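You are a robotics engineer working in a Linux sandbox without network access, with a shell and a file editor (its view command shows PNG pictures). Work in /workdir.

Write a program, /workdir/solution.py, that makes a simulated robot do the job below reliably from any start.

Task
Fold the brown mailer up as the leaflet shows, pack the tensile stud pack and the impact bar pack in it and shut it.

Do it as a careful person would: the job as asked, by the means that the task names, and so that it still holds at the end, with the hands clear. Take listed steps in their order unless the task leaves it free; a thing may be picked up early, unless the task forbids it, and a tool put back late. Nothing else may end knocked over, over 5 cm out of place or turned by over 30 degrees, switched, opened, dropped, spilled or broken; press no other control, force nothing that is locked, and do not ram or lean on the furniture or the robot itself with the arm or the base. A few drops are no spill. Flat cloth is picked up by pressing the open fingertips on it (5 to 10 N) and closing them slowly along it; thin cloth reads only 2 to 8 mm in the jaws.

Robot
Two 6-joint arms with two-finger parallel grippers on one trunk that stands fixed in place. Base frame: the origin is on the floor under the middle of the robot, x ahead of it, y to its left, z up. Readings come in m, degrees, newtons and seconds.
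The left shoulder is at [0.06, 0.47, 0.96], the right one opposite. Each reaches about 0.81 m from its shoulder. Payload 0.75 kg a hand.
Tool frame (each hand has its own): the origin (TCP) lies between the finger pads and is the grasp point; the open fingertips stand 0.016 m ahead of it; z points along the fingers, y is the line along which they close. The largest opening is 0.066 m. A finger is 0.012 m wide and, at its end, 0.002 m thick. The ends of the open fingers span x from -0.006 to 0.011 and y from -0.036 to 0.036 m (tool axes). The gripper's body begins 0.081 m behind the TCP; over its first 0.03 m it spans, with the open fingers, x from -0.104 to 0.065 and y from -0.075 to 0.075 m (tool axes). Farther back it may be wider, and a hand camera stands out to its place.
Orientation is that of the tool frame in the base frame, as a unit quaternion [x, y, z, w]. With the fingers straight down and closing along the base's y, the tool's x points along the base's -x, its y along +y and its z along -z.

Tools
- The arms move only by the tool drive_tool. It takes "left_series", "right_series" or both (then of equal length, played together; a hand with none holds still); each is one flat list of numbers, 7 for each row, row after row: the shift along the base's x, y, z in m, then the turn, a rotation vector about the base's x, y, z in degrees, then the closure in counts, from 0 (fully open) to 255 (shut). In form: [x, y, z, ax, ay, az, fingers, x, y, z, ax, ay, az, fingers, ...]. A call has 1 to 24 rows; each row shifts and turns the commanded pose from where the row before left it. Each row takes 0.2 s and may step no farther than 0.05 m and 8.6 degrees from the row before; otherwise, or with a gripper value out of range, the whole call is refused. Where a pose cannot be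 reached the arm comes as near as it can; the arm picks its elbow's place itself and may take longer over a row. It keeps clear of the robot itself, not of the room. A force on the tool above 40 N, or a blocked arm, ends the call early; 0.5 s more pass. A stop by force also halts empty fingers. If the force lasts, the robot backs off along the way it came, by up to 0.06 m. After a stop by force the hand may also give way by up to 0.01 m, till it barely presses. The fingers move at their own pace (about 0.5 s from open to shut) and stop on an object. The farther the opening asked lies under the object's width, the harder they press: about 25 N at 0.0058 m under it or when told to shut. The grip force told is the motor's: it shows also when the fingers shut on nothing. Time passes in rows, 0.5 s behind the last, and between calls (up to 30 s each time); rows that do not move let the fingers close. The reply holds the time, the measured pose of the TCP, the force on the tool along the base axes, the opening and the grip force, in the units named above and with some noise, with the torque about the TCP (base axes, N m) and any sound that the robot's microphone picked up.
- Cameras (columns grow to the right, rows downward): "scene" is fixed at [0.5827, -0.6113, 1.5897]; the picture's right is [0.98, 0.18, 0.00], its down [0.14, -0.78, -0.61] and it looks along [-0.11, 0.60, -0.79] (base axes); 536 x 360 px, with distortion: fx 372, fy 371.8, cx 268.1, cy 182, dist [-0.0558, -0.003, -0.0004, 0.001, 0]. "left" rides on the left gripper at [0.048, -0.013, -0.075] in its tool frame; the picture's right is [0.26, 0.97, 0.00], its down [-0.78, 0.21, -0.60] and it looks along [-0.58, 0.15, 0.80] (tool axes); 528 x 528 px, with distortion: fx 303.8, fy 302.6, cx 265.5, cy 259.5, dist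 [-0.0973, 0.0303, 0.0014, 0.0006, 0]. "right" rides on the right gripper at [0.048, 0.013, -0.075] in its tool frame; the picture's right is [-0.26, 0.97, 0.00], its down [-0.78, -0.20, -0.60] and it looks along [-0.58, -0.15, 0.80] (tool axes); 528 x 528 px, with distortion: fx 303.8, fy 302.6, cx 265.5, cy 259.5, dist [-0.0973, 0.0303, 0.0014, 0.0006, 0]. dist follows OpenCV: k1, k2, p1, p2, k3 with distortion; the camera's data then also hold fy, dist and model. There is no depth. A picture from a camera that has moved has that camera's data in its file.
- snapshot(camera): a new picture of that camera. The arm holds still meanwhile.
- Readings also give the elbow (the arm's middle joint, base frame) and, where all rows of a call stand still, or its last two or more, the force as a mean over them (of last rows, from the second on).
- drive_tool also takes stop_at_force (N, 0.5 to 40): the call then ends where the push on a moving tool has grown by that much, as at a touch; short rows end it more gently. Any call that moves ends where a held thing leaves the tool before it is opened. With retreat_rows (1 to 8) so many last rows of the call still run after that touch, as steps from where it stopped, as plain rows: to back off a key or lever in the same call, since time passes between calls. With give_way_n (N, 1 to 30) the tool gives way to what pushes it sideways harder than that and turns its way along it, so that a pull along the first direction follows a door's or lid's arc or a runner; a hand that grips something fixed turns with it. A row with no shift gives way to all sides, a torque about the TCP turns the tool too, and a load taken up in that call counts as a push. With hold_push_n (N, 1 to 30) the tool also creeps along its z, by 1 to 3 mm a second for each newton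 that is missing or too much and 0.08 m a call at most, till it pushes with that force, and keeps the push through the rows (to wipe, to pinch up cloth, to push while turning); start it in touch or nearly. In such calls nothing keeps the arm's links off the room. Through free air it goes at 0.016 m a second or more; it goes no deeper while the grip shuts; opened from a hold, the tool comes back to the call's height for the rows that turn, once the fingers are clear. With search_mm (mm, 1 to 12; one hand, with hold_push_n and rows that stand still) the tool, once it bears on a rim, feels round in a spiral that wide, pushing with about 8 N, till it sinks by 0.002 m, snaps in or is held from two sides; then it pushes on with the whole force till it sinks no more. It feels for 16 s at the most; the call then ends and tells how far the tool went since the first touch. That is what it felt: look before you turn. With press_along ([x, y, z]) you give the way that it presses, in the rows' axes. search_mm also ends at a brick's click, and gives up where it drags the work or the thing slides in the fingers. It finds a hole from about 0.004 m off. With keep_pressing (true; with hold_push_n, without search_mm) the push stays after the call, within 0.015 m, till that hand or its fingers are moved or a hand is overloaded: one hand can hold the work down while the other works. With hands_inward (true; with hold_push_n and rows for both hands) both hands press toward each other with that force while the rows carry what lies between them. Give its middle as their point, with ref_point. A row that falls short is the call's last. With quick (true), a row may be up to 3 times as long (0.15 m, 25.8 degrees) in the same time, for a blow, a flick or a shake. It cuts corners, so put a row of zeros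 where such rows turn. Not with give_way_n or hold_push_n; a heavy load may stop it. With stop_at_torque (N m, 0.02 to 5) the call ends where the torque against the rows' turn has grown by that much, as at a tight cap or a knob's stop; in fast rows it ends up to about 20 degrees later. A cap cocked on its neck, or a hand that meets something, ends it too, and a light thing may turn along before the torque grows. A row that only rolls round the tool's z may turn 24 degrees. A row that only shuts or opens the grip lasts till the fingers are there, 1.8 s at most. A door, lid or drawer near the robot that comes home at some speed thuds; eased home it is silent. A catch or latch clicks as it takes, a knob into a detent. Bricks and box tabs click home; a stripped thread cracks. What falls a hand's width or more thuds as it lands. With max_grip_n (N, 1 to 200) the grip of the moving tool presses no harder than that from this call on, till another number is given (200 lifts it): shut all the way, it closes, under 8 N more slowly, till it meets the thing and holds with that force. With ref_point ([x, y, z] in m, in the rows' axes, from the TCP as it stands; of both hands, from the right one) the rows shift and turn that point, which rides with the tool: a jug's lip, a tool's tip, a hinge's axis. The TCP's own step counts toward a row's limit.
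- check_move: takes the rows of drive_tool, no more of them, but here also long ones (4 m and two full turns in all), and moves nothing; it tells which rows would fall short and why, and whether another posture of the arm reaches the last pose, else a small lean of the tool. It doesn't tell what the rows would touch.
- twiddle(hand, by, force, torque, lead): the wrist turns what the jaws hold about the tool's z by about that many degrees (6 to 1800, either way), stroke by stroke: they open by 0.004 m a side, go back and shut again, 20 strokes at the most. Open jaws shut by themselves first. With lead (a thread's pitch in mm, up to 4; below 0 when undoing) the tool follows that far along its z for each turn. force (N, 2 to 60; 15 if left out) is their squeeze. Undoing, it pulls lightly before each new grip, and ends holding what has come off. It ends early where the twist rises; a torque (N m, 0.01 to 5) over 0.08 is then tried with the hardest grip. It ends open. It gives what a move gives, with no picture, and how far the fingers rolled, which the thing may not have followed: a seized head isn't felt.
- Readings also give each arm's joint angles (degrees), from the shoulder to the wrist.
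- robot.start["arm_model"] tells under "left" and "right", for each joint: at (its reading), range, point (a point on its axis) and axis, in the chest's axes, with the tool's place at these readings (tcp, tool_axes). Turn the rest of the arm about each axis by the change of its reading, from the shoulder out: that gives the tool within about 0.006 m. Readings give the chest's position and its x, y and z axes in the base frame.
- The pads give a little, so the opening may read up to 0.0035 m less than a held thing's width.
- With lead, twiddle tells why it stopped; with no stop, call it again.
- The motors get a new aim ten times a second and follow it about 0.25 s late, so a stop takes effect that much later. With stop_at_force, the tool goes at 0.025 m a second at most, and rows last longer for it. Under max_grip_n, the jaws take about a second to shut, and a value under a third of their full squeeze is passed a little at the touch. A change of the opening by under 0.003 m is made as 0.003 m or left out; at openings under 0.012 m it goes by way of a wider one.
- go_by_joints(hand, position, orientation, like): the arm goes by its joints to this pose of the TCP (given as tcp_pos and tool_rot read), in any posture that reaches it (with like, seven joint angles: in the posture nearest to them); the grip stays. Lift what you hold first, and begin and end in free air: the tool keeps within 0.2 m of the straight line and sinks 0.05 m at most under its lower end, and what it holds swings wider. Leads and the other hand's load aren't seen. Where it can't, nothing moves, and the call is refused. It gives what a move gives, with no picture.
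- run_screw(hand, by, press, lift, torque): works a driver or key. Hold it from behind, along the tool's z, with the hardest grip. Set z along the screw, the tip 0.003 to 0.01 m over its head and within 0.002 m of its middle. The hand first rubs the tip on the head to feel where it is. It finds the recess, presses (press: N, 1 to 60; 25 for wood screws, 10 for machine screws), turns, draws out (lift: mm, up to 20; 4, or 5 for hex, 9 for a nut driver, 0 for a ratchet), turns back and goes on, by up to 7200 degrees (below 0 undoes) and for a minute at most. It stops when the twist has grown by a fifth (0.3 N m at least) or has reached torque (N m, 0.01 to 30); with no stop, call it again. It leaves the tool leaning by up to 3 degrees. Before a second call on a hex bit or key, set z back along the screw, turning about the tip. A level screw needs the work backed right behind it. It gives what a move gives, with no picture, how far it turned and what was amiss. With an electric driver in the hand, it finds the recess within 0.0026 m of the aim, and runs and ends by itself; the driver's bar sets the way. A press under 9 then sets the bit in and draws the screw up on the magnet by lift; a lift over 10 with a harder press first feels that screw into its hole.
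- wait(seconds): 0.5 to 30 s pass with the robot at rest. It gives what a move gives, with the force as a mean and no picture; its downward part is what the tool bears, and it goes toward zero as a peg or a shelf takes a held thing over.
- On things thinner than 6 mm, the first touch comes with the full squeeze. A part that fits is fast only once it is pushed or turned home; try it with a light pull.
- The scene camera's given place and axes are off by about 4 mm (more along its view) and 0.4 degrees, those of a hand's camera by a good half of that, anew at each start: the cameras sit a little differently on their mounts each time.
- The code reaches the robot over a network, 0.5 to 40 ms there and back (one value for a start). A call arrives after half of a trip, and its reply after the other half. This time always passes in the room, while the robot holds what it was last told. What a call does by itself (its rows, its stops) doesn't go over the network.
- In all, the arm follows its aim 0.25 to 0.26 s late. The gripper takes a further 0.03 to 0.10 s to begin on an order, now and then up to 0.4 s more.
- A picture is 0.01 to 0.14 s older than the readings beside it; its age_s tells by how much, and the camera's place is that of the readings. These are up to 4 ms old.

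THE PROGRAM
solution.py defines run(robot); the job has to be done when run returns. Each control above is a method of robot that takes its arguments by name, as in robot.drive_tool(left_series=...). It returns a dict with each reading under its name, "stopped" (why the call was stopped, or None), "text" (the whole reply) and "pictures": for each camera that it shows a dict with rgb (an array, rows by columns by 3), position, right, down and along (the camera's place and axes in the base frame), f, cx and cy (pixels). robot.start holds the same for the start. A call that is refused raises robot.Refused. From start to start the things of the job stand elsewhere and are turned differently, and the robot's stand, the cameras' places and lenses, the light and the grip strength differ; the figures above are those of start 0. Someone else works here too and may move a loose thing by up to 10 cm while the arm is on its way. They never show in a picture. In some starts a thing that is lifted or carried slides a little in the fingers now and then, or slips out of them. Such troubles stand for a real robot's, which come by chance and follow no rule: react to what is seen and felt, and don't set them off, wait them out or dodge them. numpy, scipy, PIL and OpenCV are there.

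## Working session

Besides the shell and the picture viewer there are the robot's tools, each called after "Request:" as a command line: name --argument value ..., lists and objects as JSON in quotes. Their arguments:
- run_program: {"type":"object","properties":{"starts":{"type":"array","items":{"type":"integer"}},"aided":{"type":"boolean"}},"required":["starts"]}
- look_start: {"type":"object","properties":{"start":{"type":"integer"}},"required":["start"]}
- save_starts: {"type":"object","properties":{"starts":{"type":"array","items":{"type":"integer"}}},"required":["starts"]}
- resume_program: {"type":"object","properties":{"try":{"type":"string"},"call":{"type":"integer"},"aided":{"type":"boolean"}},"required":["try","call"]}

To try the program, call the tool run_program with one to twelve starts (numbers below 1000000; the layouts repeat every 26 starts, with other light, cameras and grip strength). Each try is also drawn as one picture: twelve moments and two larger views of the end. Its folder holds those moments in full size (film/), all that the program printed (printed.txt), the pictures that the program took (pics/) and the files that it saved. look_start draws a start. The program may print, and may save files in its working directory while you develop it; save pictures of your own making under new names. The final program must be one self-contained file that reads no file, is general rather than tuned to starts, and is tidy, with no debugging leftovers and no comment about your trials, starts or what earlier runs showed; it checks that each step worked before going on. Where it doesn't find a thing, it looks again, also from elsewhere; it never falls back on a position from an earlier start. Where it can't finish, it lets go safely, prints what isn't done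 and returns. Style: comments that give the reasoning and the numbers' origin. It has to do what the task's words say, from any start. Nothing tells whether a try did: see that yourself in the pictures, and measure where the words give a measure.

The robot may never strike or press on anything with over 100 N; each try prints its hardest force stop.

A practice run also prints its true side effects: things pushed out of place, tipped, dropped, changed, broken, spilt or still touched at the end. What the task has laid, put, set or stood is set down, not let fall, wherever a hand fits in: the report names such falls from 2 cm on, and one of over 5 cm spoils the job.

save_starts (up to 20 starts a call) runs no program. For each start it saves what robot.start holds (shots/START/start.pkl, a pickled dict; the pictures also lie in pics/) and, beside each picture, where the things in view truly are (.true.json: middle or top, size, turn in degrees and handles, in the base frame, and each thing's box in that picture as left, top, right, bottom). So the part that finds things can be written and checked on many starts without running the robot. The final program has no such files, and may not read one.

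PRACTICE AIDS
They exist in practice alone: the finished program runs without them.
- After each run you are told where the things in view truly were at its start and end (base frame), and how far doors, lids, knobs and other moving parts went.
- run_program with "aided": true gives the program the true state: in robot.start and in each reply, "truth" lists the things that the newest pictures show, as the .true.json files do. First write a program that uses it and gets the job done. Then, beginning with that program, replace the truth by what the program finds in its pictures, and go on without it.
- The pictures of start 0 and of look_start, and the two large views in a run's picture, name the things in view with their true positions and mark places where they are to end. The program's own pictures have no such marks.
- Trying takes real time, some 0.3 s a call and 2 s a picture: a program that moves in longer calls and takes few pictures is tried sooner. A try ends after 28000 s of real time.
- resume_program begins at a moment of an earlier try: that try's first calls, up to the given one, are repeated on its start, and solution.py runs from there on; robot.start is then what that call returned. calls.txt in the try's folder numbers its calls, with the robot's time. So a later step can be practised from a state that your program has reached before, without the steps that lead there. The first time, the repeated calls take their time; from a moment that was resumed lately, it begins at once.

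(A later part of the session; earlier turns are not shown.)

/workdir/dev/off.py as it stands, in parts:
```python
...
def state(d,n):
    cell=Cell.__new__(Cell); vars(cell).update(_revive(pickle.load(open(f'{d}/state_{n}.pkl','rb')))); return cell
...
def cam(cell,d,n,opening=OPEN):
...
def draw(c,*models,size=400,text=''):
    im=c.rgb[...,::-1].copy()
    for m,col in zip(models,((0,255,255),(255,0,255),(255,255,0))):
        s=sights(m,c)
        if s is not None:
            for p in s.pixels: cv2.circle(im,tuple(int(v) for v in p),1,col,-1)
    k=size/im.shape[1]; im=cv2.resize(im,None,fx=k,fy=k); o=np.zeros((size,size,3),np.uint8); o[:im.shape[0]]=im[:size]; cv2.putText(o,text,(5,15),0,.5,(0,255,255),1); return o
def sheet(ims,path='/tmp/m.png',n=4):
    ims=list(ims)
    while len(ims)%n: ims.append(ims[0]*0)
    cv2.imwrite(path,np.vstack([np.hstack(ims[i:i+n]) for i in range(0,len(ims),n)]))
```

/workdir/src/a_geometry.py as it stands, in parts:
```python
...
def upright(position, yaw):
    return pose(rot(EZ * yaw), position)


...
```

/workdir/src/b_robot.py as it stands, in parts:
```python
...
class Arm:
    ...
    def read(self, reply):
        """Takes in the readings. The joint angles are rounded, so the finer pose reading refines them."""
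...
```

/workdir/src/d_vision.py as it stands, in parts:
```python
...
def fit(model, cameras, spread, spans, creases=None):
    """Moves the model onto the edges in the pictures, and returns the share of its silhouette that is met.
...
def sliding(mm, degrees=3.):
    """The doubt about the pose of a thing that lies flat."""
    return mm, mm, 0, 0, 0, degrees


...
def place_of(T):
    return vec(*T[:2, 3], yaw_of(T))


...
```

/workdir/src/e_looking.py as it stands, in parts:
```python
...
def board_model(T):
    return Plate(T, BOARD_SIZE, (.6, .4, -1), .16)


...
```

```bash
cd /workdir && sed -n '256,368p' runs/112_start174/log.txt | cut -c1-220
```

```text
MARK raise the back wall call 287 t 481
288 travel:1038<arrive:1055<slide_blank:2510 l [-35.4 108.7 180.3] e[ 10.2  58.3 114.2] F[  29.5  -88.  -269. ] w0
289 travel:1038<arrive:1055<slide_blank:2510 l [-42.6  67.2  94. ] e[ 3.1 16.8 27.9] F[ -0.7 -21.7 -92.4] w0
290 travel:1038<arrive:1055<slide_blank:2510 l [-46.9  51.4  65.6] e[-1.3  1.  -0.6] F[ 0.3 -0.2  2. ] w0
    share fitted 0.93 476 [247.2 159.8 -44.1]
293 touch_down:1720<slide_blank:2513<position:2589 l [-71.3  32.2   9.1] e[-1.3  2.2 -0.7] F[ 1.2 -1.2 -0.3] w0
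294 settle:1049<touch_down:1721<slide_blank:2513 l [-71.2  30.6   9.3] e[-1.2  0.6 -0.5] F[ 0.3 -0.3  0.3] w0
295 settle:1049<touch_down:1721<slide_blank:2513 l [-67.5  29.1  10.5] e[ 2.5 -0.9  0.8] F[-0.9  0.6  1.1] w0
296 settle:1049<touch_down:1721<slide_blank:2513 l [-71.7  29.3   9.3] e[-1.7 -0.7 -0.5] F[0.8 0.9 4.6] w0
297 touch_down:1722<slide_blank:2513<position:2589 l [-70.8  29.5   3.6] e[-0.8 -0.5 -0.1] F[ 1.1  0.3 -0.1] w0
298 touch_down:1723<slide_blank:2513<position:2589 l [-70.5  29.8   2.7] e[-0.5 -0.2 -1. ] F[  0.6   0.3 -11.3] w0
299 travel:1038<arrive:1055<slide_blank:2510 r [127.3 -21.4  68.7] e[-0.7  0.2 -0.8] F[ 1.  -2.8  2.1] w0
300 touch_down:1720<slide_blank:2513<position:2589 r [130.3   0.5   9.1] e[2.3 0.5 0.1] F[-0.2 -0.8  0.4] w0
301 settle:1049<touch_down:1721<slide_blank:2513 r [129.4   0.    9.3] e[1.4 0.  0.4] F[-1.2  3.1 -2.8] w0
302 settle:1049<touch_down:1721<slide_blank:2513 r [128.    0.6   9.1] e[-0.   0.6  0.2] F[-0.  -0.1 -0.1] w0
303 touch_down:1722<slide_blank:2513<position:2589 r [127.7  -0.5   2.7] e[-0.3 -0.5 -0.2] F[-0.1  0.6  0.2] w0
304 touch_down:1723<slide_blank:2513<position:2589 r [127.7  -0.5   2.6] e[-0.3 -0.5 -0.4] F[ 1.  -3.3 -9.9] w0
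305 slide_blank:2521<position:2589 l [-65.3  21.3   2.8] e[1.5 0.6 0.1] F[  0.1  -4.9 -14.8] w0 r [132.3  -0.4   2.6] e[-0.1 -1.5  0. ] F[  4.    3.2 -16.1] w0
306 slide_blank:2521<position:2589 l [-62.3  14.    3. ] e[1.2 2.8 0.2] F[ -0.4  -6.7 -18.2] w0 r [135.3  -0.3   2.5] e[-1.3 -2.3 -0. ] F[  4.8   1.7 -13.3] w0
307 slide_blank:2525<position:2589 l [-41.7  35.8  65.5] e[-1.2 -1.2  0.2] F[0.5 0.8 1.9] w0 r [137.8 -21.4  70.1] e[0.5 0.3 1. ] F[ 0.1 -1.   0.8] w0
308 travel:1038<go_to_lookout:1461<look:1504 l [ -7.6 164.8 266.5] e[-0.5  0.3  0.8] F[ 2.5 -0.4 -3.6] w66
309 travel:1038<go_to_lookout:1461<look:1504 r [ 149.3 -127.7  202.1] e[-0.6  1.6  0.2] F[ 0.   1.  -0.8] w66
    share track 0.88 635 [247.1 149.4 -40.5]
    share track 0.9 635 [247.1 149.4 -40.6]
  look 313 box [247.1 149.4 -40.6] front=10
      TRUE [248. 145.] -41.0 tilt 0 front wall=9
314 travel:1038<arrive:1055<slide_blank:2510 l [-46.6  50.6  64.5] e[-0.9  0.2 -1.6] F[-0.9  0.1  1.2] w0
    share fitted 0.94 445 [247.4 149.5 -40.7]
317 touch_down:1720<slide_blank:2513<position:2589 l [-70.   30.1   9.6] e[-0.   0.1 -0.2] F[ 0.7 -0.2 -0.9] w0
318 touch_down:1722<slide_blank:2513<position:2589 l [-71.1  29.6   3.4] e[-1.1 -0.4 -0.4] F[-0.2  0.4  1. ] w0
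319 touch_down:1723<slide_blank:2513<position:2589 l [-70.7  29.5   2.7] e[-0.7 -0.5 -1.1] F[-0.3  0.8 -8.9] w0
320 travel:1038<arrive:1055<slide_blank:2510 r [138.6 -27.   87.8] e[  5.1 -17.5  16.5] F[ -4.6   9.4 -35. ] w0
321 travel:1038<arrive:1055<slide_blank:2510 r [134.8 -10.   72.8] e[ 1.4 -0.5  1.6] F[-0.4  0.9 -0.6] w0
322 touch_down:1720<slide_blank:2513<position:2589 r [128.1  -1.1   6.1] e[ 0.1 -1.1 -2. ] F[ 0.7 -2.8  3.7] w0
323 settle:1049<touch_down:1721<slide_blank:2513 r [127.9  -0.    7.5] e[-0.1 -0.  -0.6] F[-0.4  1.8 -1.8] w0
324 touch_down:1722<slide_blank:2513<position:2589 r [129.1  -0.2   2.2] e[ 1.1 -0.2  0. ] F[-0.2 -0.2  0.1] w0
325 touch_down:1723<slide_blank:2513<position:2589 r [129.2  -0.2   1.9] e[ 1.2 -0.2 -0.2] F[ -0.1  -0.3 -12.4] w0
326 slide_blank:2521<position:2589 l [-67.3  14.5   2.8] e[1.7 1.6 0.1] F[ -1.7  -5.7 -17. ] w0 r [130.8 -21.8   2. ] e[2.7 0.2 0.1] F[ -1.1  -1.9 -15.1] w0
327 slide_blank:2525<position:2589 l [-42.5  34.8  65.7] e[0.3 0.1 0.5] F[1.1 0.2 2.4] w0 r [135.  -31.5  71. ] e[-0.7 -0.3 -0.2] F[ 0.3 -0.8  0.9] w0
328 travel:1038<go_to_lookout:1461<look:1504 l [-54.6 187.2 243.8] e[-0.1 -0.6  0.8] F[ 1.1  0.5 -0.7] w66
329 travel:1038<go_to_lookout:1461<look:1504 r [185.4 -55.4 219.2] e[-0.4  0.9  2.5] F[-0.9  3.8 -3.9] w66
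    share track 0.91 630 [238.4 136.8 -42.3]
    share track 0.92 629 [238.4 136.8 -42.3]
  look 333 box [238.4 136.8 -42.3] front=9
      TRUE [239. 132.] -43.0 tilt 0 front wall=9
334 travel:1038<arrive:1055<slide_blank:2510 l [-54.2  57.1  65. ] e[-0.1 -0.4 -1. ] F[-2.1  0.6  2.9] w0
    share fitted 0.95 444 [238.9 136.7 -42.4]
337 touch_down:1720<slide_blank:2513<position:2589 l [-70.5  30.4   9.4] e[-0.5  0.4 -0.3] F[ 0.8 -0.1  1.3] w0
338 touch_down:1722<slide_blank:2513<position:2589 l [-70.2  30.    3.4] e[-0.2  0.  -0.3] F[-0.1 -0.6 -3.7] w0
339 touch_down:1723<slide_blank:2513<position:2589 l [-69.8  30.3   2.7] e[ 0.2  0.3 -1. ] F[ -0.5  -0.3 -14.3] w0
340 travel:1038<arrive:1055<slide_blank:2510 r [156.6 -28.4 134.3] e[ 23.1 -19.   63.2] F[ -9.3  -9.5 -66.9] w0
341 travel:1038<arrive:1055<slide_blank:2510 r [133.1 -10.1  71. ] e[-0.4 -0.6 -0.1] F[ 0.9 -3.   2.9] w0
342 touch_down:1720<slide_blank:2513<position:2589 r [128.6  -0.8   6.8] e[ 0.6 -0.8 -1.1] F[ 0.4 -2.   2.5] w0
343 settle:1049<touch_down:1721<slide_blank:2513 r [127.8  -0.2   6.6] e[-0.2 -0.2 -1.3] F[ 0.8 -2.9  2.7] w0
344 settle:1049<touch_down:1721<slide_blank:2513 r [127.9  -0.2   6.7] e[-0.1 -0.2 -1.2] F[ 0.6 -2.2  2.4] w0
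345 settle:1049<touch_down:1721<slide_blank:2513 r [128.8   0.3   6.9] e[ 0.8  0.3 -1. ] F[ 0.4 -1.9  2.2] w0
346 touch_down:1722<slide_blank:2513<position:2589 r [127.1   0.4   2.4] e[-0.9  0.4  0.5] F[-0.   0.5 -1.2] w0
347 touch_down:1723<slide_blank:2513<position:2589 r [127.3   0.6   1.2] e[-0.7  0.6 -0.7] F[  0.4  -1.3 -12.4] w0
348 slide_blank:2521<position:2589 l [-69.8  44.7   2.6] e[-0.9 -0.7 -0. ] F[ 4.   6.1 -3.2] w0 r [123.8  -7.3   1.4] e[-0.8 -1.1  0.2] F[ -3.1  -0.5 -17.2] w0
349 slide_blank:2521<position:2589 l [-67.   61.4   2.8] e[0.1 1.  0.1] F[ 5.9  5.5 -7.7] w0 r [120.5 -12.    1.2] e[ 1.   0.3 -0. ] F[ -3.4  -2.7 -13.3] w0
350 slide_blank:2521<position:2589 l [-63.6  77.8   2.9] e[0.9 3.  0.2] F[ 6.1  5.  -4.6] w0 r [114.2 -17.3   1.2] e[ 1.2  0.7 -0.1] F[ -4.2  -2.5 -13.3] w0
351 slide_blank:2521<position:2589 l [-60.5  91.3   2.8] e[0.7 2.6 0.1] F[ 5.3  4.6 -7.6] w0 r [106.  -21.8   1.4] e[1.1 1.4 0.2] F[ -5.3  -0.3 -14.5] w0
352 slide_blank:2521<position:2589 l [-55.9 104.3   2.6] e[ 1.3  2.6 -0.1] F[ 5.   4.3 -6.3] w0 r [ 93.8 -28.3   1.3] e[-1.8 -0.5  0.1] F[ -5.2   0.3 -12.9] w0
353 slide_blank:2525<position:2589 l [-29.7 118.8  65.4] e[-1.6  0.5  0.1] F[-0.9 -0.3  1.4] w0 r [ 93.1 -38.5  71.4] e[-1.2  0.4  0.8] F[-0.4  1.6 -1.8] w0
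354 travel:1038<go_to_lookout:1461<look:1504 l [-69.1 132.2 272.8] e[ 2.3 -0.1  0.9] F[-0.3  0.8  1.1] w66
355 travel:1038<go_to_lookout:1461<look:1504 r [222.6  18.  194.7] e[0.  0.4 3. ] F[-2.2  2.1 -2.2] w66
    share track 0.87 687 [251.3 165.2 -63.4]
    share track 0.88 688 [251.3 165.2 -63.4]
  look 359 box [251.3 165.2 -63.4] front=10
      TRUE [252. 160.] -64.0 tilt 0 front wall=9
360 travel:1038<arrive:1055<slide_blank:2510 l [-112.7   58.5   66.5] e[-0.6  1.   0.5] F[ 0.5 -1.  -5.5] w0
    share fitted 0.89 492 [251.6 164.5 -63.5]
363 touch_down:1720<slide_blank:2513<position:2589 l [-130.    29.3   10.1] e[-2.  -0.7  0.5] F[-0.6 -1.2 -4.3] w0
364 settle:1049<touch_down:1721<slide_blank:2513 l [-127.1   29.7    8.7] e[ 0.9 -0.3 -1. ] F[0.  0.9 3.1] w0
365 settle:1049<touch_down:1721<slide_blank:2513 l [-127.6   30.1    8.8] e[ 0.4  0.1 -0.8] F[0.2 0.7 4.3] w0
366 touch_down:1722<slide_blank:2513<position:2589 l [-130.8   29.1    2.9] e[-2.8 -0.9 -0.8] F[ 0.2 -0.4  0. ] w0
367 touch_down:1723<slide_blank:2513<position:2589 l [-130.7   29.2    2.5] e[-2.7 -0.8 -1.2] F[ -0.4  -0.8 -13.8] w0
368 travel:1038<arrive:1055<slide_blank:2510 r [134.1 -10.2  70.1] e[ 0.6 -0.7 -1.2] F[ 0.2 -0.1  0.6] w0
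369 touch_down:1720<slide_blank:2513<position:2589 r [1.288e+02 1.000e-01 7.700e+00] e[ 0.8  0.1 -0.4] F[-0.1 -0.3  0.6] w0
370 touch_down:1722<slide_blank:2513<position:2589 r [126.3   3.4   5.4] e[-1.7  3.4  3.2] F[ 2.  -2.8  0.1] w0
371 touch_down:1723<slide_blank:2513<position:2589 r [127.3   2.3   2.1] e[-0.7  2.3 -0. ] F[  2.   -2.8 -11.2] w0
372 slide_blank:2521<position:2589 l [-134.2   25.8    2.4] e[-0.6  2.6 -0.1] F[ -1.6  -5.  -14.5] w0 r [124.4  12.9   2. ] e[ 0.4 -1.5 -0.1] F[ -0.9   4.2 -12.2] w0
373 slide_blank:2521<position:2589 l [-138.2   18.     2.6] e[0.1 1.6 0.1] F[  0.3  -4.2 -11.5] w0 r [120.5  27.6   2. ] e[ 1.3 -1.  -0.2] F[ -0.1   2.6 -10.6] w0
374 slide_blank:2525<position:2589 l [-126.7   47.4   63.9] e[-0.1  0.  -1.2] F[-1.  -0.7  0.7] w0 r [126.9  17.6  71.2] e[-0.3 -1.4  0.1] F[0.3 0.  0.6] w0
375 travel:1038<go_to_lookout:1461<look:1504 l [-70.8 134.4 273.3] e[-1.   0.6  1.6] F[ 2.9  0.7 -3.6] w66
376 travel:1038<go_to_lookout:1461<look:1504 r [200.3 -36.2 208.9] e[-0.1  2.9  1.1] F[-0.4  0.4 -1.8] w66
    share track 0.86 629 [254.6 172.1 -56.5]
    share track 0.89 629 [254.6 172.1 -56.5]
  look 380 box [254.6 172.1 -56.5] front=9
      TRUE [256. 167.] -57.0 tilt 0 front wall=9
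381 travel:1038<arrive:1055<slide_blank:2510 l [-112.6   57.8   66.5] e[-0.5  0.3  0.5] F[0.3 0.2 2.2] w0
    share fitted 0.9 424 [255.6 171.4 -56.7]
384 touch_down:1720<slide_blank:2513<position:2589 l [-129.    29.3    9.8] e[-1.  -0.7  0.1] F[-0.1  0.5  2.2] w0
385 settle:1049<touch_down:1721<slide_blank:2513 l [-128.    29.5    9.1] e[ 0.  -0.5 -0.6] F[-0.3  0.4  1. ] w0
386 touch_down:1722<slide_blank:2513<position:2589 l [-126.7   30.7    3.7] e[1.3 0.7 0. ] F[-0.6 -0.1  1.8] w0
387 touch_down:1723<slide_blank:2513<position:2589 l [-126.7   30.8    2.5] e[ 1.3  0.8 -1.1] F[ -1.1  -0.4 -10.9] w0
388 travel:1038<arrive:1055<slide_blank:2510 r [140.5 -39.9 162.6] e[  7.1 -30.4  91.3] F[  65.9 -161.  -135.4] w0
389 travel:1038<arrive:1055<slide_blank:2510 r [131.5 -34.5 103.4] e[ -1.9 -25.   32.1] F[ -17.    13.7 -146.7] w0
390 travel:1038<arrive:1055<slide_blank:2510 r [133.3  -9.9  71.1] e[-0.1 -0.4 -0.2] F[ 0.   0.2 -0.2] w0
391 touch_down:1720<slide_blank:2513<position:2589 r [129.4  -0.4   8.7] e[ 1.4 -0.4  0.5] F[ 0.8 -1.7  1.6] w0
392 settle:1049<touch_down:1721<slide_blank:2513 r [128.1  -0.2   8.1] e[ 0.1 -0.2 -0.1] F[ 0.2 -0.3  0.4] w0
393 touch_down:1722<slide_blank:2513<position:2589 r [128.9   0.5   2.8] e[0.9 0.5 0.6] F[-0.4  0.3 -0.6] w0
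394 touch_down:1723<slide_blank:2513<position:2589 r [128.6   1.1   2. ] e[ 0.6  1.1 -0.2] F[  0.6  -1.4 -12. ] w0
395 slide_blank:2521<position:2589 l [-129.1   28.8    2.4] e[ 2.3  2.6 -0.2] F[ -2.3  -3.9 -10.4] w0 r [126.9   5.6   2. ] e[ 1.2 -2.  -0. ] F[ -1.    3.8 -11.5] w0
396 slide_blank:2525<position:2589 l [-113.7   57.7   65.9] e[0.9 1.3 0.9] F[ 1.4  0.1 -1.3] w0 r [132.1  -2.7  71.7] e[-0.4  0.7  0.6] F[-0.3  0.4 -0.9] w0
397 travel:1038<go_to_lookout:1461<look:1504 l [-68.  134.8 272.6] e[1.8 1.  0.9] F[ 0.8  0.1 -3.5] w66
398 travel:1038<go_to_lookout:1461<look:1504 r [ 198.6 -101.5  171.5] e[-1.1  0.9  2.4] F[-2.1  3.7 -5.2] w66
    share track 0.86 662 [254.8 173.8 -55.2]
    share track 0.88 662 [254.8 173.8 -55.2]
  look 402 box [254.8 173.8 -55.2] front=10
      TRUE [256. 169.] -56.0 tilt 0 front wall=9
===== raise the back wall call 402 t 689
FAILED 402 there is no room for the left hand ['action:3542', 'raise_back:1975', 'plan:1001', 'need:37']
```

```bash
cd /workdir && sed -n 1,300p src/f_folding.py
```

```text
# ----------------------------------------------------------------------------------------------------------------------
# Ways to touch the card. A crease is elastic up to about 13 degrees and keeps about 0.6 of what it is bent beyond,
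# more when it is held for a while; so a wall that is to stand at 85 degrees is folded to 145.
# ----------------------------------------------------------------------------------------------------------------------

def hold_way(spots, lean=45, force=20, **options):
    """Shut fingers come down on the flat card at one of these spots (x, y, cost)."""
    turns = turns_within(lean + 1)
    points = np.repeat([(x, y, SKIN) for x, y, _ in spots], len(turns), 0)
    cost = np.concatenate([(lean_of(turns) / 30) ** 2 + spot[2] for spot in spots])
    return [Waypoint(points, np.tile(turns, (len(spots), 1, 1)), normal=-EZ, cost=cost, back=back,
                     force=-EZ * force * (back == 0), **options) for back in (70, 30, 0)]


def touch_down(hand, point, force):
    hand.to(point + EZ * 6, speed=60, free=True)
    hand.settle()
    hand.to(point, speed=25)
    hand.to(point, -EZ * force, hold=1)


def hold_along(hand, route, force):
    force *= hand.cell.ease ** .5
    hand.arrive(route[:2])
    glance(hand.cell, hand.other.name)
    touch_down(hand, route[-1].point, force)
    hand.cell.holder = hand.name, force


def hold_down(hand, spots, room, force, lean=45, cost=None):
    """Holds the mailer on the mat, clear of the room that the other hand is going to need."""
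    waypoints, other = hold_way(spots, lean, force), hand.other.arm
    if cost:
        waypoints[-1].cost += cost(waypoints[-1])
    avoid = np.vstack([room, swept_balls(other, [(other.goal, other.goal_opening)])])
    hold_along(hand, hand.plan(waypoints, rigid=True, avoid=avoid), force)


def lowest_corner(R, y):
    corners = vec((0, y, 16), (9.5, y, 16))
    return corners[corners @ R[2] < (corners @ R[2]).min() + .3].mean(0)


def jaws(point, out, lean, opening, face=.5, low=True, **options):
    """A waypoint for jaws that open along `out` and lean out that way; the planner may tilt them sideways.

    A positive `face` works with the outer finger's pad, a negative one with the inner finger's back, that far from the
    pad. With `low` it is the fingertip's lowest corner that goes to the point.
    """
    turns, tips, cost = [], [], []
    for tilt in range(-45, 46, 9):
        for flip in (1, -1):
            turns.append(rot(np.cross(EZ, out) * lean) @ rot(out * tilt) @ frame(-EZ, out * flip))
            y = flip * np.sign(face) * (opening / 2 + abs(face))
            tips.append(lowest_corner(turns[-1], y) if low else (TIP[0], y, TIP[2]))
            cost.append((tilt / 30) ** 2)
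    return Waypoint(point, turns, opening, tips, cost=cost, **options)


def pinch_way(cell, name, grasps, states, away, back=(65, 35), opening=36, touch=()):
    """The hand takes a panel by its faces and rides on it through these states (angles, pose of the mailer or None).

    `grasps` holds (point, direction of the fingers, cost) on the flat blank, `away` (back, offset) for the retreat.
    """
    turns = np.array([frame((*along, 0), EZ * flip) for _, along, _ in grasps for flip in (1, -1)])
    points = np.repeat([(*point, 0) for point, _, _ in grasps], 2, 0)
    cost = np.repeat([grasp[2] for grasp in grasps], 2) / len(states)

    def at(angles, box, offset=ZERO, **options):
        T = panel_poses(cell.angles_with(angles))[name]
        return Waypoint(apply(T, points) + offset, T[:3, :3] @ turns, cost=cost, angles=angles, ignore=(name,),
                        touch=touch, box=box, **options)

    return ([at(*states[0], back=d, opening=opening) for d in (*back, 0)] + [at(*state) for state in states]
            + [at(*states[-1], offset, back=d, opening=14) for d, offset in away])


class Edge:
    """A free edge of the flat blank, to be pried up by `top` degrees about a hinge.

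    The finger pushes against the edge with `push` and lifts with `lift`, which its friction of about 0.5 has to bear.
    `fade` lessens the push with the angle. With `insist` the hand makes up for what it has fallen behind.
    """

    def __init__(self, point, out, hinge, top, lift, push, panels, axis=None, fade=((25, 50), (1, .6)), insist=False):
        self.point, self.out, self.hinge = vec(*point, -SKIN), out, vec(*hinge, -SKIN)
        self.axis = np.cross(out, EZ) if axis is None else axis
        self.top, self.lift, self.push, self.panels, self.fade, self.insist = top, lift, push, panels, fade, insist

    def turned(self, angle, offset=ZERO):
        return about(self.hinge + offset, self.axis * angle)

    def way(self):
        beside = self.point + self.out * 9
        return [jaws(point, self.out, 8, OPEN, 1, ignore=self.panels)
                for point in (beside + EZ * 70, beside + EZ * 9, beside, apply(self.turned(self.top), self.point))]


def pry(hand, route, edge):
    """Lifts an edge by friction, with the pad of the outer finger. The crease keeps enough to get under it later."""
    push, out, beside = edge.push * hand.cell.ease, edge.out, edge.point + edge.out * 9
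    hand.arrive(route[:2])
    hand.to(beside - EZ, -EZ * 4, speed=15, hold=1)
    if hand.point[2] < -4.6:  # the finger has landed beside the mat, and would push on the mat's edge
        hand.to(beside + EZ, ZERO, speed=20)
        hand.to(edge.point + out * 1.5 + EZ, speed=20, hold=1)
        hand.to(edge.point + out * 1.5 - EZ, -EZ * 3, speed=15, hold=1)
    hand.to(edge.point * LEVEL + EZ * hand.point[2] - out * 1.5, -out * push - EZ * 3, speed=15, hold=1)
    for _ in range(3):
        if -hand.force @ out < push * .6:
            hand.to(hand.point - out * 2, speed=15, hold=1)
    # The load comes off the mat bit by bit, so that the joints' friction has turned round before the lift.
    start = hand.point
    hand.move(*[Goal(hand.pose_at(start + EZ * rise), EZ * lift - out * push)
                for rise, lift in ((0, -2), (0, -1), (0, 0), (.4, .4), (.8, .8))], hold=1)
    start = hand.point * LEVEL + start * EZ

    def on_arc(angle, lift=0., loose=0.):
        X = edge.turned(angle, start - edge.point)
        force = X[:3, :3] @ (EZ * lift - out * push * np.interp(angle, *edge.fade))
        return Goal(hand.pose_at(apply(X, start + out * loose)), ZERO if loose else force)

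    hand.move(*[on_arc(a, edge.lift * min(1, a / 14)) for a in np.linspace(edge.top / 13, edge.top, 6)], speed=45)
    behind = np.degrees(norm(hand.aim - hand.point) / norm(np.cross(edge.point - edge.hinge, edge.axis)))
    if edge.insist and behind > 4:
        hand.move(on_arc(edge.top + behind, edge.lift * 1.2), speed=45)
    hand.move(on_arc(edge.top - 5, loose=3), on_arc(edge.top * .6, loose=12), speed=25)
    hand.leave((0, 0, 60))


def folding_force(angle, force, out, down):
    """A push square to a wall, with a share of it downward so that the mailer doesn't slide."""
    return unit(arc(ZERO, 1 - down, angle + 90, out) - down * EZ) * force


OVERFOLD = ((139, 6), (144, 9))  # the last angles and forces of an overfold, for planning


def overfold(hand, stations, name, hinge, out, radius, goal, force):
    """Pushes a wall over in steps, each aimed from where the fingertip has got to, and lets the crease set."""
    def angle():
        d = hand.point - hinge
        return np.degrees(np.arctan2(d[2], d @ out)) - .7

    def push(at, newtons):
        return folding_force(at, newtons, out, np.interp(at, (108, 135), (0, .45)))

    most = 21  # with the joints' friction on top, more would come near the robot's stop at 40 N
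    for _ in range(20):
        before = angle()
        if before > goal - 2.5:
            break
        aim = min(before + (10 if before < 125 else 6), goal)
        station = min(stations, key=lambda s: abs(s.angles[name] - aim))
        hand.arm.point = station.tip
        hand.move(Goal(hand.pose_at(arc(hinge, radius, aim + .7, out), station.R), push(aim, force), station.opening),
                  speed=25, hold=1)
        if force >= most and angle() < before + 1:
            break
        force = min(most, force + np.clip((aim - angle()) * .5, .5, 4))
    hand.to(hand.point, push(angle(), force * .85))
    hand.cell.wait(25)


# ----------------------------------------------------------------------------------------------------------------------
# Leaflet, step 2: the back wall. It carries the lid, so it is raised by the far edge of the lid's left wing.
# ----------------------------------------------------------------------------------------------------------------------

def wing_edge(push=6.2, top=39):
    return Edge((-112, 224.8), heading(109.6), (0, 66), top, 1.8, push, COVER, EX, ((28, 39), (1, .9)))


def raised_wing_edge(back, lid):
    """Where that edge has got to, and its level outward direction."""
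    edge = wing_edge()
    return (apply(panel_poses(dict(back=back, lid=lid))[LEFT.wing], edge.point),
            unit(edge.out * (cos(back + lid), 1, 0)))


def heave_way(back, lid):
    """The outer finger hooks under the pried edge and takes the whole cover up to about the vertical."""
    def at(angle, bend, under, offset=ZERO, **options):
        point, out = raised_wing_edge(angle, lid + bend)
        slope = angle + lid + bend
        lean = np.interp(slope, (55, 100), (38, 23))
        return jaws(point - arc(ZERO, under, max(90 - lean, slope), out) + offset, out, lean, OPEN,
                    angles=dict(back=angle, lid=lid + bend), touch=(LEFT.wing,), **options)

    point, out = raised_wing_edge(back, lid)
    under = min(14, point[2] + .5)
    way = [at(back, 0, under, offset) for offset in (out * 9 + EZ * 70, out * 9, -out * 1.5)]
    for angle in np.linspace(back + 6, min(84, 94 - lid), 8):
        bend = min(angle - back, 10)  # the lid's crease bends elastically under the load
        slope = angle + lid + bend
        way.append(at(angle, bend, np.interp(slope, (15, 45, 85), (under, max(under - 2, 9), 15)),
                      force=arc(ZERO, bend * .15, slope + 90, EY)))
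    return way


def heave(hand):
    cell = hand.cell
    route = hand.plan(heave_way(cell.angles['back'], cell.angles['lid']))
    hand.arrive(route[:2])
    slack = 0.  # more than about 4 N along the lid would buckle its crease, so the hand yields outward
    for station in route[2:]:
        slope = station.angles['back'] + station.angles['lid']
        radial, hand.arm.point = arc(ZERO, 1, slope, EY), station.tip
        point = station.point + radial * slack * np.interp(slope, (60, 90), (1, 0))
        hand.move(Goal(hand.pose_at(point, station.R), station.force, station.opening), speed=50)
        slack += max((hand.point - hand.aim) @ radial - 1.5, 0) * .8
    cell.angles['back'] = 36
    hand.follow(route[-2:-7:-1], 70, loaded=False)
    hand.leave((0, 12, 60))
    look(cell, dict(back=(0, 60), lid=(-6, 50)), [hand.name])


BACK_HINGE = vec(-35, BASE_Y, 0)


def back_way(back, lid):
    """Shut fingers raise the cover from behind, slide down it onto the back wall, and fold that over."""
    def at(point, lean, back_now, lid_now, out=EY, **options):
        return jaws(point, out, lean, 0, -2, angles=dict(back=back_now, lid=lid_now), touch=COVER, **options)

    def on_wing(angle, bend, offset=ZERO, **options):
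        point, out = raised_wing_edge(angle, lid + bend)
        slope = angle + lid + bend
        lean = np.interp(slope, (30, 60, 95), (24, 26, 35))
        return at(point - arc(ZERO, 17, max(110 - lean, slope), out) + offset, lean, angle, lid + bend, out, **options)

    def on_wall(angle, lean, lid_now, force):
        return at(arc(BACK_HINGE, 49, angle, EY, SKIN), lean, angle, lid_now, force=force)

    way = [on_wing(back, 0, EY * 10 + EZ * 70), on_wing(back, 0, EY * 10)]
    top = max(78 - lid, back + 4)
    for share in (.25, .5, .75, 1):
        angle = back + (top - back) * share
        way.append(on_wing(angle, 9 * share, force=arc(ZERO, 1.5 * share, angle + lid + 100, EY)))
    for angle, lean, height in (((top + 88) / 2, 43, 60), (88, 45, 41)):
        bent = min(lid + 6, 102 - angle)
        point = outer_face(dict(back=angle, lid=bent), 'lid', BACK_HINGE[0] - 30, LID_Y + height)[0]
        way.append(at(point, lean, angle, bent, force=-EY * 2.5))
    way += [on_wall(angle, lean, bent, arc(ZERO, force, angle + 90, EY))
            for angle, lean, bent, force in ((92, 45, 0, 4.5), (105, 45, 0, 5), (120, 44, -5, 6.5), (132, 42, -22, 9))]
    way += [on_wall(angle, 42, 104 - angle, folding_force(angle, force + 3, EY, .5)) for angle, force in OVERFOLD]
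    retreat = ((0, -25, 45), 42), ((0, 5, 52), 45), ((-20, 30, 110), 40), ((-60, 30, 190), 30)
    return way + [jaws(BACK_HINGE + offset, EY, lean, 0, -2, ignore=COVER) for offset, lean in retreat]


BODY_EDGES = np.float32([box[:3] + box[3:] * u for box in BODY_BOXES for u in grid(*[(-1, 1.1, .5)] * 3)
                         if (abs(u) == 1).sum() > 1])


def lid_stop_cost(waypoint):
    """The lid swings against the holding gripper as the back wall goes over. That should stop it at about 104 degrees,
    far from its crease and by the lid itself rather than a wing: so it ends leaning back, out of the later work."""
    crease = arc(EY * BASE_Y, WALL_HEIGHT, OVERFOLD[-1][0], EY)
    points = BODY_EDGES @ np.float32(np.swapaxes(waypoint.R, 1, 2)) + np.float32(waypoint.T[:, None, :3, 3] - crease)
    x, y, z = np.moveaxis(points, -1, 0)
    radius, angle = np.hypot(y, z), np.degrees(np.arctan2(z, y))
    any_panel = np.where((abs(x) < np.where(radius < 120, 145, 92)) & (radius < 185), angle, 150).min(1)
    on_lid = np.where((abs(x) < 80) & (radius < 165), angle, 150)
    first = np.arange(len(on_lid)), on_lid.argmin(1)
    return (((on_lid[first] - 104) / 5) ** 2 + (outside(radius[first], 100) / 10) ** 2
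            + (outside(on_lid[first] - any_panel, 0, 3) / 2) ** 2)


def raise_back(cell):
    hand = Hand(cell, 'left')
    prying = hand.plan(wing_edge().way(), rigid=True, avoid=())
    later = hand.plan(heave_way(6, 0), avoid=()) + hand.plan(back_way(38, 0), avoid=())[:-4]
    spots = [(x - 20, y, x / 30 + (y + 40) / 25) for x in (0, 30, 60) for y in (-48, -32, -16)]
    hold_down(hand.other, spots, hand.room_for(prying + later), 20, 54, lid_stop_cost)
    pushes = iter((4, 4.7, 5.4, 6.2))

    def pry_wing():
        # A short, firm pry loosens the back crease; the long one has to be light, or the lid's crease buckles.
        pry(hand, prying, wing_edge(top=20))
        pry(hand, prying, wing_edge(next(pushes)))
        cell.angles.update(back=5, lid=-1)
        look(cell, dict(back=(0, 12, 1), lid=(-4, 20, 1)), [hand.name])

    repeat_until(lambda: raised_wing_edge(cell.angles['back'], cell.angles['lid'])[0][2] > 6, pry_wing, 4,
                 'the lid stays flat')
    repeat_until(lambda: cell.angles['back'] > 18, lambda: heave(hand), 2, 'the back wall stays flat')
    route = hand.plan(back_way(cell.angles['back'], cell.angles['lid']))
    hand.arrive(route[:2])
    for stations, speed in ((route[2:6], 60), (route[6:8], 70), (route[8:10], 70), (route[10:11], 30)):
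        hand.follow(stations, speed)
    overfold(hand, route[10:-4], 'back', BACK_HINGE, EY, 49, 146, 5)
    cell.angles.update(back=83, lid=-12)
    hand.follow(route[-4:-2], 60)
    hand.follow(route[-2:], 100, free=True)
    hand.other.leave()
    look(cell, {'back': (0, 100), 'lid': (-40, 70), LEFT.back_ear: (-20, 4), RIGHT.back_ear: (-20, 4)})


# ----------------------------------------------------------------------------------------------------------------------
# Leaflet, step 2: the front wall. It is short and stiff, so it is loosened first, while the blank is easy to slide.
# ----------------------------------------------------------------------------------------------------------------------
```

```bash
cd /workdir && ls runs/112_start174/pics | grep png | sed -n 1,45p | tr '\n' ' '; sed -n 1,335p src/d_vision.py
```

```text
000_left.png 000_right.png 000_scene.png 004_scene.png 008_left.png 012_left.png 016_left.png 021_left.png 027_left.png 032_left.png 036_left.png 040_left.png 045_left.png 052_right.png 056_right.png 060_right.png 064_right.png 067_right.png 071_right.png 076_right.png 081_right.png 084_right.png 088_scene.png 091_right.png 095_right.png 098_right.png 103_left.png 104_right.png 105_scene.png 120_right.png 123_right.png 128_left.png 129_right.png 130_scene.png 134_right.png 138_right.png 145_right.png 152_right.png 157_right.png 166_right.png 170_right.png 173_right.png 176_right.png 181_right.png 185_right.png # ----------------------------------------------------------------------------------------------------------------------
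# Seeing. Every thing is found by laying the edges of its model onto the edges in the pictures.
# ----------------------------------------------------------------------------------------------------------------------

class Camera:
    """A camera's place and lens and, after a snapshot, its picture."""

    def __init__(self, picture):
        axes = np.column_stack([picture['right'], picture['down'], picture['along']])
        self.pose = pose(nearest_rotation(axes), np.array(picture['position']) * 1000)
        self.size = np.array(picture['rgb'].shape[1::-1])
        self.focal, self.centre = vec(picture['f'], picture.get('fy', picture['f'])), vec(picture['cx'], picture['cy'])
        self.distortion = picture.get('dist', np.zeros(5))
        self.hand = self.q = self.image = self.clear_pixels = None
        self.blockers = np.zeros((0, 4))  # balls of the arms that may stand in the view

    @property
    def eye(self):
        return self.pose[:3, 3]

    def project(self, points):
        P = apply(inverse(self.pose), points)
        x, y = np.moveaxis(P[..., :2] / np.maximum(P[..., 2:], 1e-3), -1, 0)
        k1, k2, p1, p2, k3 = self.distortion
        r = np.minimum(x * x + y * y, 2.5)  # far outside the picture the polynomial would fold back
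        radial = 1 + k1 * r + k2 * r * r + k3 * r ** 3
        return np.stack([x * radial + 2 * p1 * x * y + p2 * (r + 2 * x * x),
                         y * radial + 2 * p2 * x * y + p1 * (r + 2 * y * y)], -1) * self.focal + self.centre

    def colours(self, pixels):
        pixels = np.float32(pixels)
        return cv2.remap(self.image, pixels[..., 0], pixels[..., 1], cv2.INTER_LINEAR, borderMode=cv2.BORDER_REPLICATE)

    def covers(self, points):
        """Which points lie in the picture, and neither behind the hand's own fingers nor under the trunk's plate."""
        pixels = self.project(points)
        seen = ((pixels > 4) & (pixels < self.size - 5)).all(-1) & ((points - self.eye) @ self.pose[:3, 2] > 20)
        if self.clear_pixels is not None:
            pixels = np.clip(pixels, 0, self.size - 1).astype(int)
            seen &= self.clear_pixels[pixels[..., 1], pixels[..., 0]] > 0
        return seen & (points[..., 0] > PLATE_EDGE - 15)

    def blocked(self, points):
        rays, balls = points - self.eye, self.blockers[:, :3] - self.eye
        length = norm(rays, axis=1)[:, None]
        along = rays @ balls.T / length
        return ((along > 0) & (along < length) & ((balls ** 2).sum(1) - along ** 2 < self.blockers[:, 3] ** 2)).any(1)


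def pixels_beside_fingers(camera, tool, opening):
    """A mask of what a hand camera's own fingers leave free, with 7 pixels to spare."""
    # Cuts through a finger, each with its z, its span of x and its thickness.
    sections = ((17, (-1, 10.5), 3), (-12, (-13, 16), 14), (-48, (-28, 24), 28), (-75, (-28, 24), 28))
    corners = vec(*[(x, y + opening / 2, z) for z, xs, thickness in sections for x in xs for y in (-1, thickness)])
    body = np.linspace(corners[:, None], corners[None], 9).reshape(-1, 3)
    mask = np.ones(camera.size[::-1], np.uint8)
    for sign in (1, -1):
        points = apply(tool, body * (1, sign, 1))
        local = apply(inverse(camera.pose), points)
        ahead = local[:, 2] > .5 * np.hypot(local[:, 0], local[:, 1])
        cv2.fillConvexPoly(mask, cv2.convexHull(np.int32(camera.project(points[ahead]))), 0)
    return cv2.erode(mask, np.ones((15, 15), np.uint8))


def border(outline, step, hole=False):
    """Points along a polygon's sides, each followed by its outward normal."""
    sign = np.sign(cv2.contourArea(np.float32(outline), True)) * (-1 if hole else 1)
    rows = []
    for a, b in zip(outline, np.roll(outline, -1, 0)):
        along, count = unit(b - a) * sign, max(1, round(norm(b - a) / step))
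        rows += [(*(a + (b - a) * (i + .5) / count), 0, along[1], -along[0], 0) for i in range(count)]
    return np.array(rows)


def hue(colours, tint):
    """How much of a tint (a mix of red, green and blue that is 0 for grey) colours have, whatever the light."""
    return colours @ tint / (colours.mean(-1) + 8)


class Model:
    """A thing with a pose and visible edges. Its hue is higher by about `contrast` than that of what lies round it."""
    creases = ()

    def __init__(self, T, tint, contrast):
        self.pose, self.tint, self.contrast = T, np.float32(tint), contrast
        self.angles = {}
        self.edges_seen = self.edges_met = 0  # of the silhouette, in the last fit
        self.covariance = None

    def likeness(self, inside, beyond):
        return (hue(inside, self.tint) - hue(beyond, self.tint)) / self.contrast


class Plate(Model):
    """A flat rectangle at some height over its pose."""

    def __init__(self, T, size, tint, contrast, height=0.):
        super().__init__(T, tint, contrast)
        rim = border(rectangle(size), max(2.5, size[1] / 20))
        self.points, self.normals = rim[:, :3] + EZ * height, rim[:, 3:]

    def edges(self, camera, crease=None):
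        normals = self.normals @ self.pose[:3, :3].T
        count = len(normals)
        return (apply(self.pose, self.points), normals, np.cross(normals, self.pose[:3, 2]), np.ones(count, bool),
                np.zeros((count, 0, 3)))


class Label(Plate):
    """A pack's white label: much brighter than the coloured top round it, which lacks the tint."""

    def __init__(self, T, size, tint):
        super().__init__(T, size, tint, .3, height=8.5)

    def likeness(self, inside, beyond):
        brighter = np.log((inside.min(-1) + 8) / (beyond.min(-1) + 8)) / .5
        return np.minimum(brighter, -hue(beyond, self.tint) / self.contrast)


def blank_edges():
    """Points on the rims of all panels and slots, their outward normals, and the number of their panel."""
    rims = [(border(panel.outline, 5), i) for i, panel in enumerate(PANELS.values())]
    rims += [(border(slot, 5, hole=True), 0) for slot in SLOTS]
    rows = np.vstack([np.c_[rim, np.full(len(rim), i)] for rim, i in rims])
    rows = rows[~((abs(rows[:, 0]) > 221) & (abs(abs(rows[:, 1]) - 32.5) < 15))]  # the tabs break the edge there
    return rows[:, :3], rows[:, 3:6], rows[:, 6].astype(int)


def blank_map():
    """The number of the panel at each square mm of the blank, with the origin at (350, 350)."""
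    sheet = np.full((700, 700), -1, np.int32)
    for i, outline in [*enumerate(panel.outline for panel in PANELS.values()), *((-1, slot) for slot in SLOTS)]:
        cv2.fillPoly(sheet, [np.int32(np.round(outline + 350))], i)
    return sheet


def creases_under(name):
    return [] if name == 'base' else [name] + creases_under(PANELS[name].parent)


class Mailer(Model):
    """The brown card, with its creases."""
    creases = CREASES
    EDGES, MAP = blank_edges(), blank_map()
    CARRIED = np.array([[crease in creases_under(name) for crease in CREASES] for name in PANELS])

    def __init__(self, T, angles=None):
        super().__init__(T, (1, -.5, -.5), .16)
        self.angles = dict(angles or dict.fromkeys(CREASES, 0.))
        self.unknown = []  # creases whose panels are left out for now

    def first_hits(self, T, eye, rays):
        """The nearest panel along each ray, and the multiple of the ray at which it is met."""
        origins = np.einsum('pji,pj->pi', T[:, :3, :3], eye - T[:, :3, 3])
        d = rays @ T[:, :3, :3]
        t = -origins[:, 2:] / np.where(abs(d[..., 2]) < 1e-9, 1e-9, d[..., 2])
        spots = np.clip(origins[:, None, :2] + t[..., None] * d[..., :2] + 350.5, 0, 699).astype(int)
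        t = np.where((t > 0) & (self.MAP[spots[..., 1], spots[..., 0]] == np.arange(len(T))[:, None]), t, np.inf)
        return t.argmin(0), t.min(0)

    def edges(self, camera, crease=None):
        """The visible edges, of all panels or of those that one crease carries.

        Returns their points, their outward directions square to the line of sight, their tangents, whether they are on
        the silhouette, and their motion for a degree of each crease.
        """
        T = np.array(list(panel_poses(self.angles, self.pose).values()))
        if crease:
            wanted = self.CARRIED[:, CREASES.index(crease)]
        else:
            wanted = ~self.CARRIED[:, [CREASES.index(name) for name in self.unknown]].any(1)
        points, normals, panel = (column[wanted[self.EDGES[2]]] for column in self.EDGES)
        R = T[panel, :3, :3]
        points, normals = np.einsum('nij,nj->ni', R, points) + T[panel, :3, 3], np.einsum('nij,nj->ni', R, normals)
        up, rays = R[:, :, 2], points - camera.eye
        far = norm(rays, axis=1)
        out = np.cross(np.cross(normals, up), rays)
        out *= (np.sign((out * normals).sum(1)) / (norm(out, axis=1) + 1e-9))[:, None]
        # An edge shows if a ray just inside it meets its own panel, and one just outside meets nothing, or card that
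        # lies no nearer and is not simply the same surface going on.
        aside = out * np.maximum(3, 2.5 * far / camera.focal[0])[:, None]
        inner, inner_depth = self.first_hits(T, camera.eye, rays - aside)
        outer, outer_depth = self.first_hits(T, camera.eye, rays + aside)
        silhouette, behind = np.isinf(outer_depth), (outer_depth - 1) * far
        flush = (abs((T[outer, :3, 2] * up).sum(1)) > .94) & (behind < 12)
        shows = (inner == panel) & np.isfinite(inner_depth) & (silhouette | ((behind > -6) & ~flush))
        points = (points + up * np.sign((out * up).sum(1))[:, None] * SKIN)[shows]
        axes = np.einsum('hij,hj->hi', T[1:, :3, :3], [PANELS[name].axis for name in CREASES])
        anchors = np.array([apply(t, PANELS[name].crease) for t, name in zip(T[1:], CREASES)])
        motion = np.cross(axes, points[:, None] - anchors) * np.radians(1. * self.CARRIED[panel[shows]])[..., None]
        return points, out[shows], np.cross(out[shows], points - camera.eye), silhouette[shows], motion


# Edge points in a picture: pixel, outward direction, on the silhouette?, and pixels outward per unit of each parameter.
Sights = namedtuple('Sights', 'pixels normals silhouette jacobian')


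def sights(model, camera, crease=None):
    edges = model.edges(camera, crease)
    seen = camera.covers(edges[0]) & ~camera.blocked(edges[0])
    if not seen.any():
        return None
    points, out, tangents, silhouette, motion = (column[seen] for column in edges)
    pixels = camera.project(points)
    G = np.stack([camera.project(points + axis) - pixels for axis in np.eye(3)], 1)
    along = np.einsum('ni,nij->nj', tangents, G)
    normals = along[:, ::-1] * (1, -1) / (norm(along, axis=1)[:, None] + 1e-9)
    normals *= np.sign(np.einsum('ni,nij,nj->n', out, G, normals))[:, None]
    gain = np.einsum('nij,nj->ni', G, normals)
    turning = np.radians(np.cross(points - model.pose[:3, 3], gain))
    return Sights(pixels, normals, silhouette, np.c_[gain, turning, np.einsum('nhi,ni->nh', motion, gain)])


def profiles(model, camera, seen, span):
    """Looks across each edge in half pixels, `span` pixels either way.

    Returns the offsets, how much each place is like the edge (0 to 1), and how steep the picture is there. The
    silhouette is told by its hue; card in front of card only by its shading.
    """
    offsets = np.arange(-span - 2.5, span + 2.51, .5)
    colours = camera.colours(seen.pixels[:, None] + offsets[:, None] * seen.normals[:, None])
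    light, tint = colours.mean(2) + 8, colours @ model.tint
    hues, silhouette = tint / light, seen.silhouette[:, None]
    shaded = abs(np.log(light[:, 1:-9] / light[:, 9:-1])) / .2 * (np.minimum(hues[:, :-10], hues[:, 10:]) > .08)
    like = np.where(silhouette, (hues[:, :-10] - hues[:, 10:]) / model.contrast, shaded)
    steep = np.where(silhouette, tint[:, 4:-6] - tint[:, 6:-4], abs(light[:, 4:-6] - light[:, 6:-4]))
    return offsets[5:-5], np.clip(like, 0, 1), steep / np.maximum(light[:, :-10], light[:, 10:])


def match_edges(model, camera, span):
    """For each edge point in view: its jacobian, whether it is on the silhouette, was found, and how far out."""
    seen = sights(model, camera)
    if seen is None:
        return None
    offsets, like, steep = profiles(model, camera, seen, span)
    strength = steep * (like > .5)
    best, each = (strength * (1 - .5 * (offsets / span) ** 2)).argmax(1), np.arange(len(steep))
    peak = np.clip(best, 1, len(offsets) - 2)
    a, b, c = (steep[each, peak + k] for k in (-1, 0, 1))
    fraction = np.clip((a - c) / (2 * (a - 2 * b + c) - 1e-9), -1, 1)  # the top of a parabola through them
    return seen.jacobian, seen.silhouette, strength[each, best] > 0, offsets[peak] + .5 * fraction


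def fit(model, cameras, spread, spans, creases=None):
    """Moves the model onto the edges in the pictures, and returns the share of its silhouette that is met.

    `spread` is the doubt about its three shifts and three turns, and `creases` that about each crease. Each round
    seeks the edges within the next of `spans` (pixels) and solves a least-squares problem that discounts outliers.
    """
    doubt = np.r_[spread, [(creases or {}).get(name, 1e-3) for name in model.creases]] + 1e-3
    moved = np.zeros(len(doubt))
    for span in spans:
        matches = list(filter(None, (match_edges(model, camera, span) for camera in cameras)))
        if not matches:
            model.edges_seen = model.edges_met = 0
            return 0.
        J, silhouette, found, offset = map(np.concatenate, zip(*matches))
        trust = found * np.where(silhouette, 1, .4) / max(1, span / 4) ** 2 / 4
        step = np.zeros(len(doubt))
        for k in range(6):
            weighted = J.T * trust / (1 + ((offset - J @ step) / max(.6, span / (2 + k))) ** 2)
            information = weighted @ J + np.diag(doubt ** -2)
            step = np.linalg.solve(information, weighted @ offset - moved / doubt ** 2)
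        moved += step
        model.pose = pose(rot(step[3:6]) @ model.pose[:3, :3], model.pose[:3, 3] + step[:3])
        model.angles.update({name: model.angles[name] + turn for name, turn in zip(model.creases, step[6:])})
        model.covariance = np.linalg.inv(information)
        model.edges_seen = silhouette.sum()
        model.edges_met = (silhouette & found & (abs(offset - J @ step) < 1.5)).sum()
    return model.edges_met / max(model.edges_seen, 20)


def sliding(mm, degrees=3.):
    """The doubt about the pose of a thing that lies flat."""
    return mm, mm, 0, 0, 0, degrees


def support(mailer, cameras, crease, span=1.):
    """How well the pictures bear out the panels that a crease carries.

    An edge that isn't there counts against them, and more so if there isn't even card where they should be. The scene
    camera counts less, since at its resolution any edge has others close by.
    """
    total = 0.
    for camera in cameras:
        seen = sights(mailer, camera, crease)
        if seen:
            _, like, steep = profiles(mailer, camera, seen, span)
            edge = np.minimum(like, np.clip(steep / np.where(seen.silhouette, .035, .04)[:, None], 0, 1)).max(1)
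            bare = hue(camera.colours((seen.pixels - 3 * seen.normals)[None])[0], mailer.tint) < .05
            total += (edge - .4 - 1.2 * bare).sum() * (1 if camera.hand else .4)
    return total


def scan_crease(mailer, cameras, crease, low, high, step=2.):
    """Sets a crease to the angle that is borne out best, leaning slightly to the one expected."""
    expected = mailer.angles[crease]

    def score(angle):
        mailer.angles[crease] = angle
        return support(mailer, cameras, crease) - ((angle - expected) / 25) ** 2

    mailer.angles[crease] = max(np.arange(low, high + .1, step), key=score)


def silhouette_scores(model, camera, T, margin, samples):
    """How well the model's present silhouette fits the picture at each pose T, from -0.5 to 1."""
    points, out, _, silhouette, _ = model.edges(camera)
    i = np.flatnonzero(silhouette)
    i = i[np.linspace(0, len(i) - 1, min(samples, len(i))).astype(int)]
    pairs = apply(inverse(model.pose), np.r_[points[i] - out[i] * margin, points[i] + out[i] * margin])
    scores = []
    for batch in np.array_split(T, len(T) // 1500 + 1):
        placed = pairs @ np.swapaxes(batch[:, :3, :3], 1, 2) + batch[:, None, :3, 3]
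        inside, beyond = np.split(camera.colours(camera.project(placed)), 2, axis=1)
        seen = np.logical_and(*np.split(camera.covers(placed), 2, axis=1))
        scores.append((np.clip(model.likeness(inside, beyond), -.5, 1) * seen).mean(1))
    return np.concatenate(scores)


def search(model, camera, places, margin, samples=160):
    """Puts the model at the best of these places (rows of x, y, yaw), and returns its score there."""
    T = poses(spin(EZ, places[:, 2]), places * LEVEL + model.pose[:3, 3] * EZ)
    scores = silhouette_scores(model, camera, T, margin, samples)
    model.pose = T[scores.argmax()]
    return scores.max()


def place_of(T):
    return vec(*T[:2, 3], yaw_of(T))


def places_near(T, mm, mm_step, degrees, degree_step):
    return grid((-mm, mm + .1, mm_step), (-mm, mm + .1, mm_step), (-degrees, degrees + .1, degree_step)) + place_of(T)
```

```bash
cd /workdir && cat > /tmp/t.py <<'E'
exec(open('/workdir/dev/off.py').read())
d='/workdir/runs/112_start174'
cell=state(d,84)
true=upright((524,-37,cell.board[2,3]),53)
ims=[]
for n in ('088_scene','091_right','095_right','098_right','104_right','120_right','123_right','130_scene'):
    c=cam(cell,d,n); ims.append(draw(c,board_model(cell.board),board_model(true),size=400,text=n))
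    for T in (cell.board,true):
        b=board_model(T); s=fit(b,[c],sliding(8),(12,8,5,3,2)); print(n,place_of(T).round(),round(s,2),b.edges_seen,place_of(b.pose).round(),None if b.covariance is None else np.diag(b.covariance)[:2].round(2))
sheet(ims)
E
python /tmp/t.py
```

```text
088_scene [543. -51.  53.] 0.74 70 [537. -51.  53.] [4.6  3.22]
088_scene [524. -37.  53.] 0.81 70 [528. -45.  53.] [6.45 4.29]
091_right [543. -51.  53.] 0.63 51 [545. -53.  53.] [0.19 0.16]
091_right [524. -37.  53.] 0.98 47 [524. -37.  53.] [0.14 0.13]
095_right [543. -51.  53.] 0.61 56 [537. -48.  53.] [0.46 0.32]
095_right [524. -37.  53.] 0.98 59 [523. -38.  53.] [0.14 0.13]
098_right [543. -51.  53.] 0.68 53 [542. -52.  53.] [0.29 0.2 ]
098_right [524. -37.  53.] 0.96 56 [523. -38.  53.] [0.13 0.11]
104_right [543. -51.  53.] 0.0 0 [543. -51.  53.] None
104_right [524. -37.  53.] 0.15 3 [523. -36.  53.] [23.45 40.98]
120_right [543. -51.  53.] 0.42 53 [543. -52.  52.] [40.28 23.86]
120_right [524. -37.  53.] 1.0 38 [524. -37.  53.] [0.15 0.16]
123_right [543. -51.  53.] 0.67 49 [543. -52.  53.] [40.9 23.2]
123_right [524. -37.  53.] 1.0 51 [524. -38.  53.] [0.1  0.09]
130_scene [543. -51.  53.] 0.76 70 [538. -52.  53.] [4.36 3.09]
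130_scene [524. -37.  53.] 0.84 70 [528. -45.  53.] [6.19 4.14]
```

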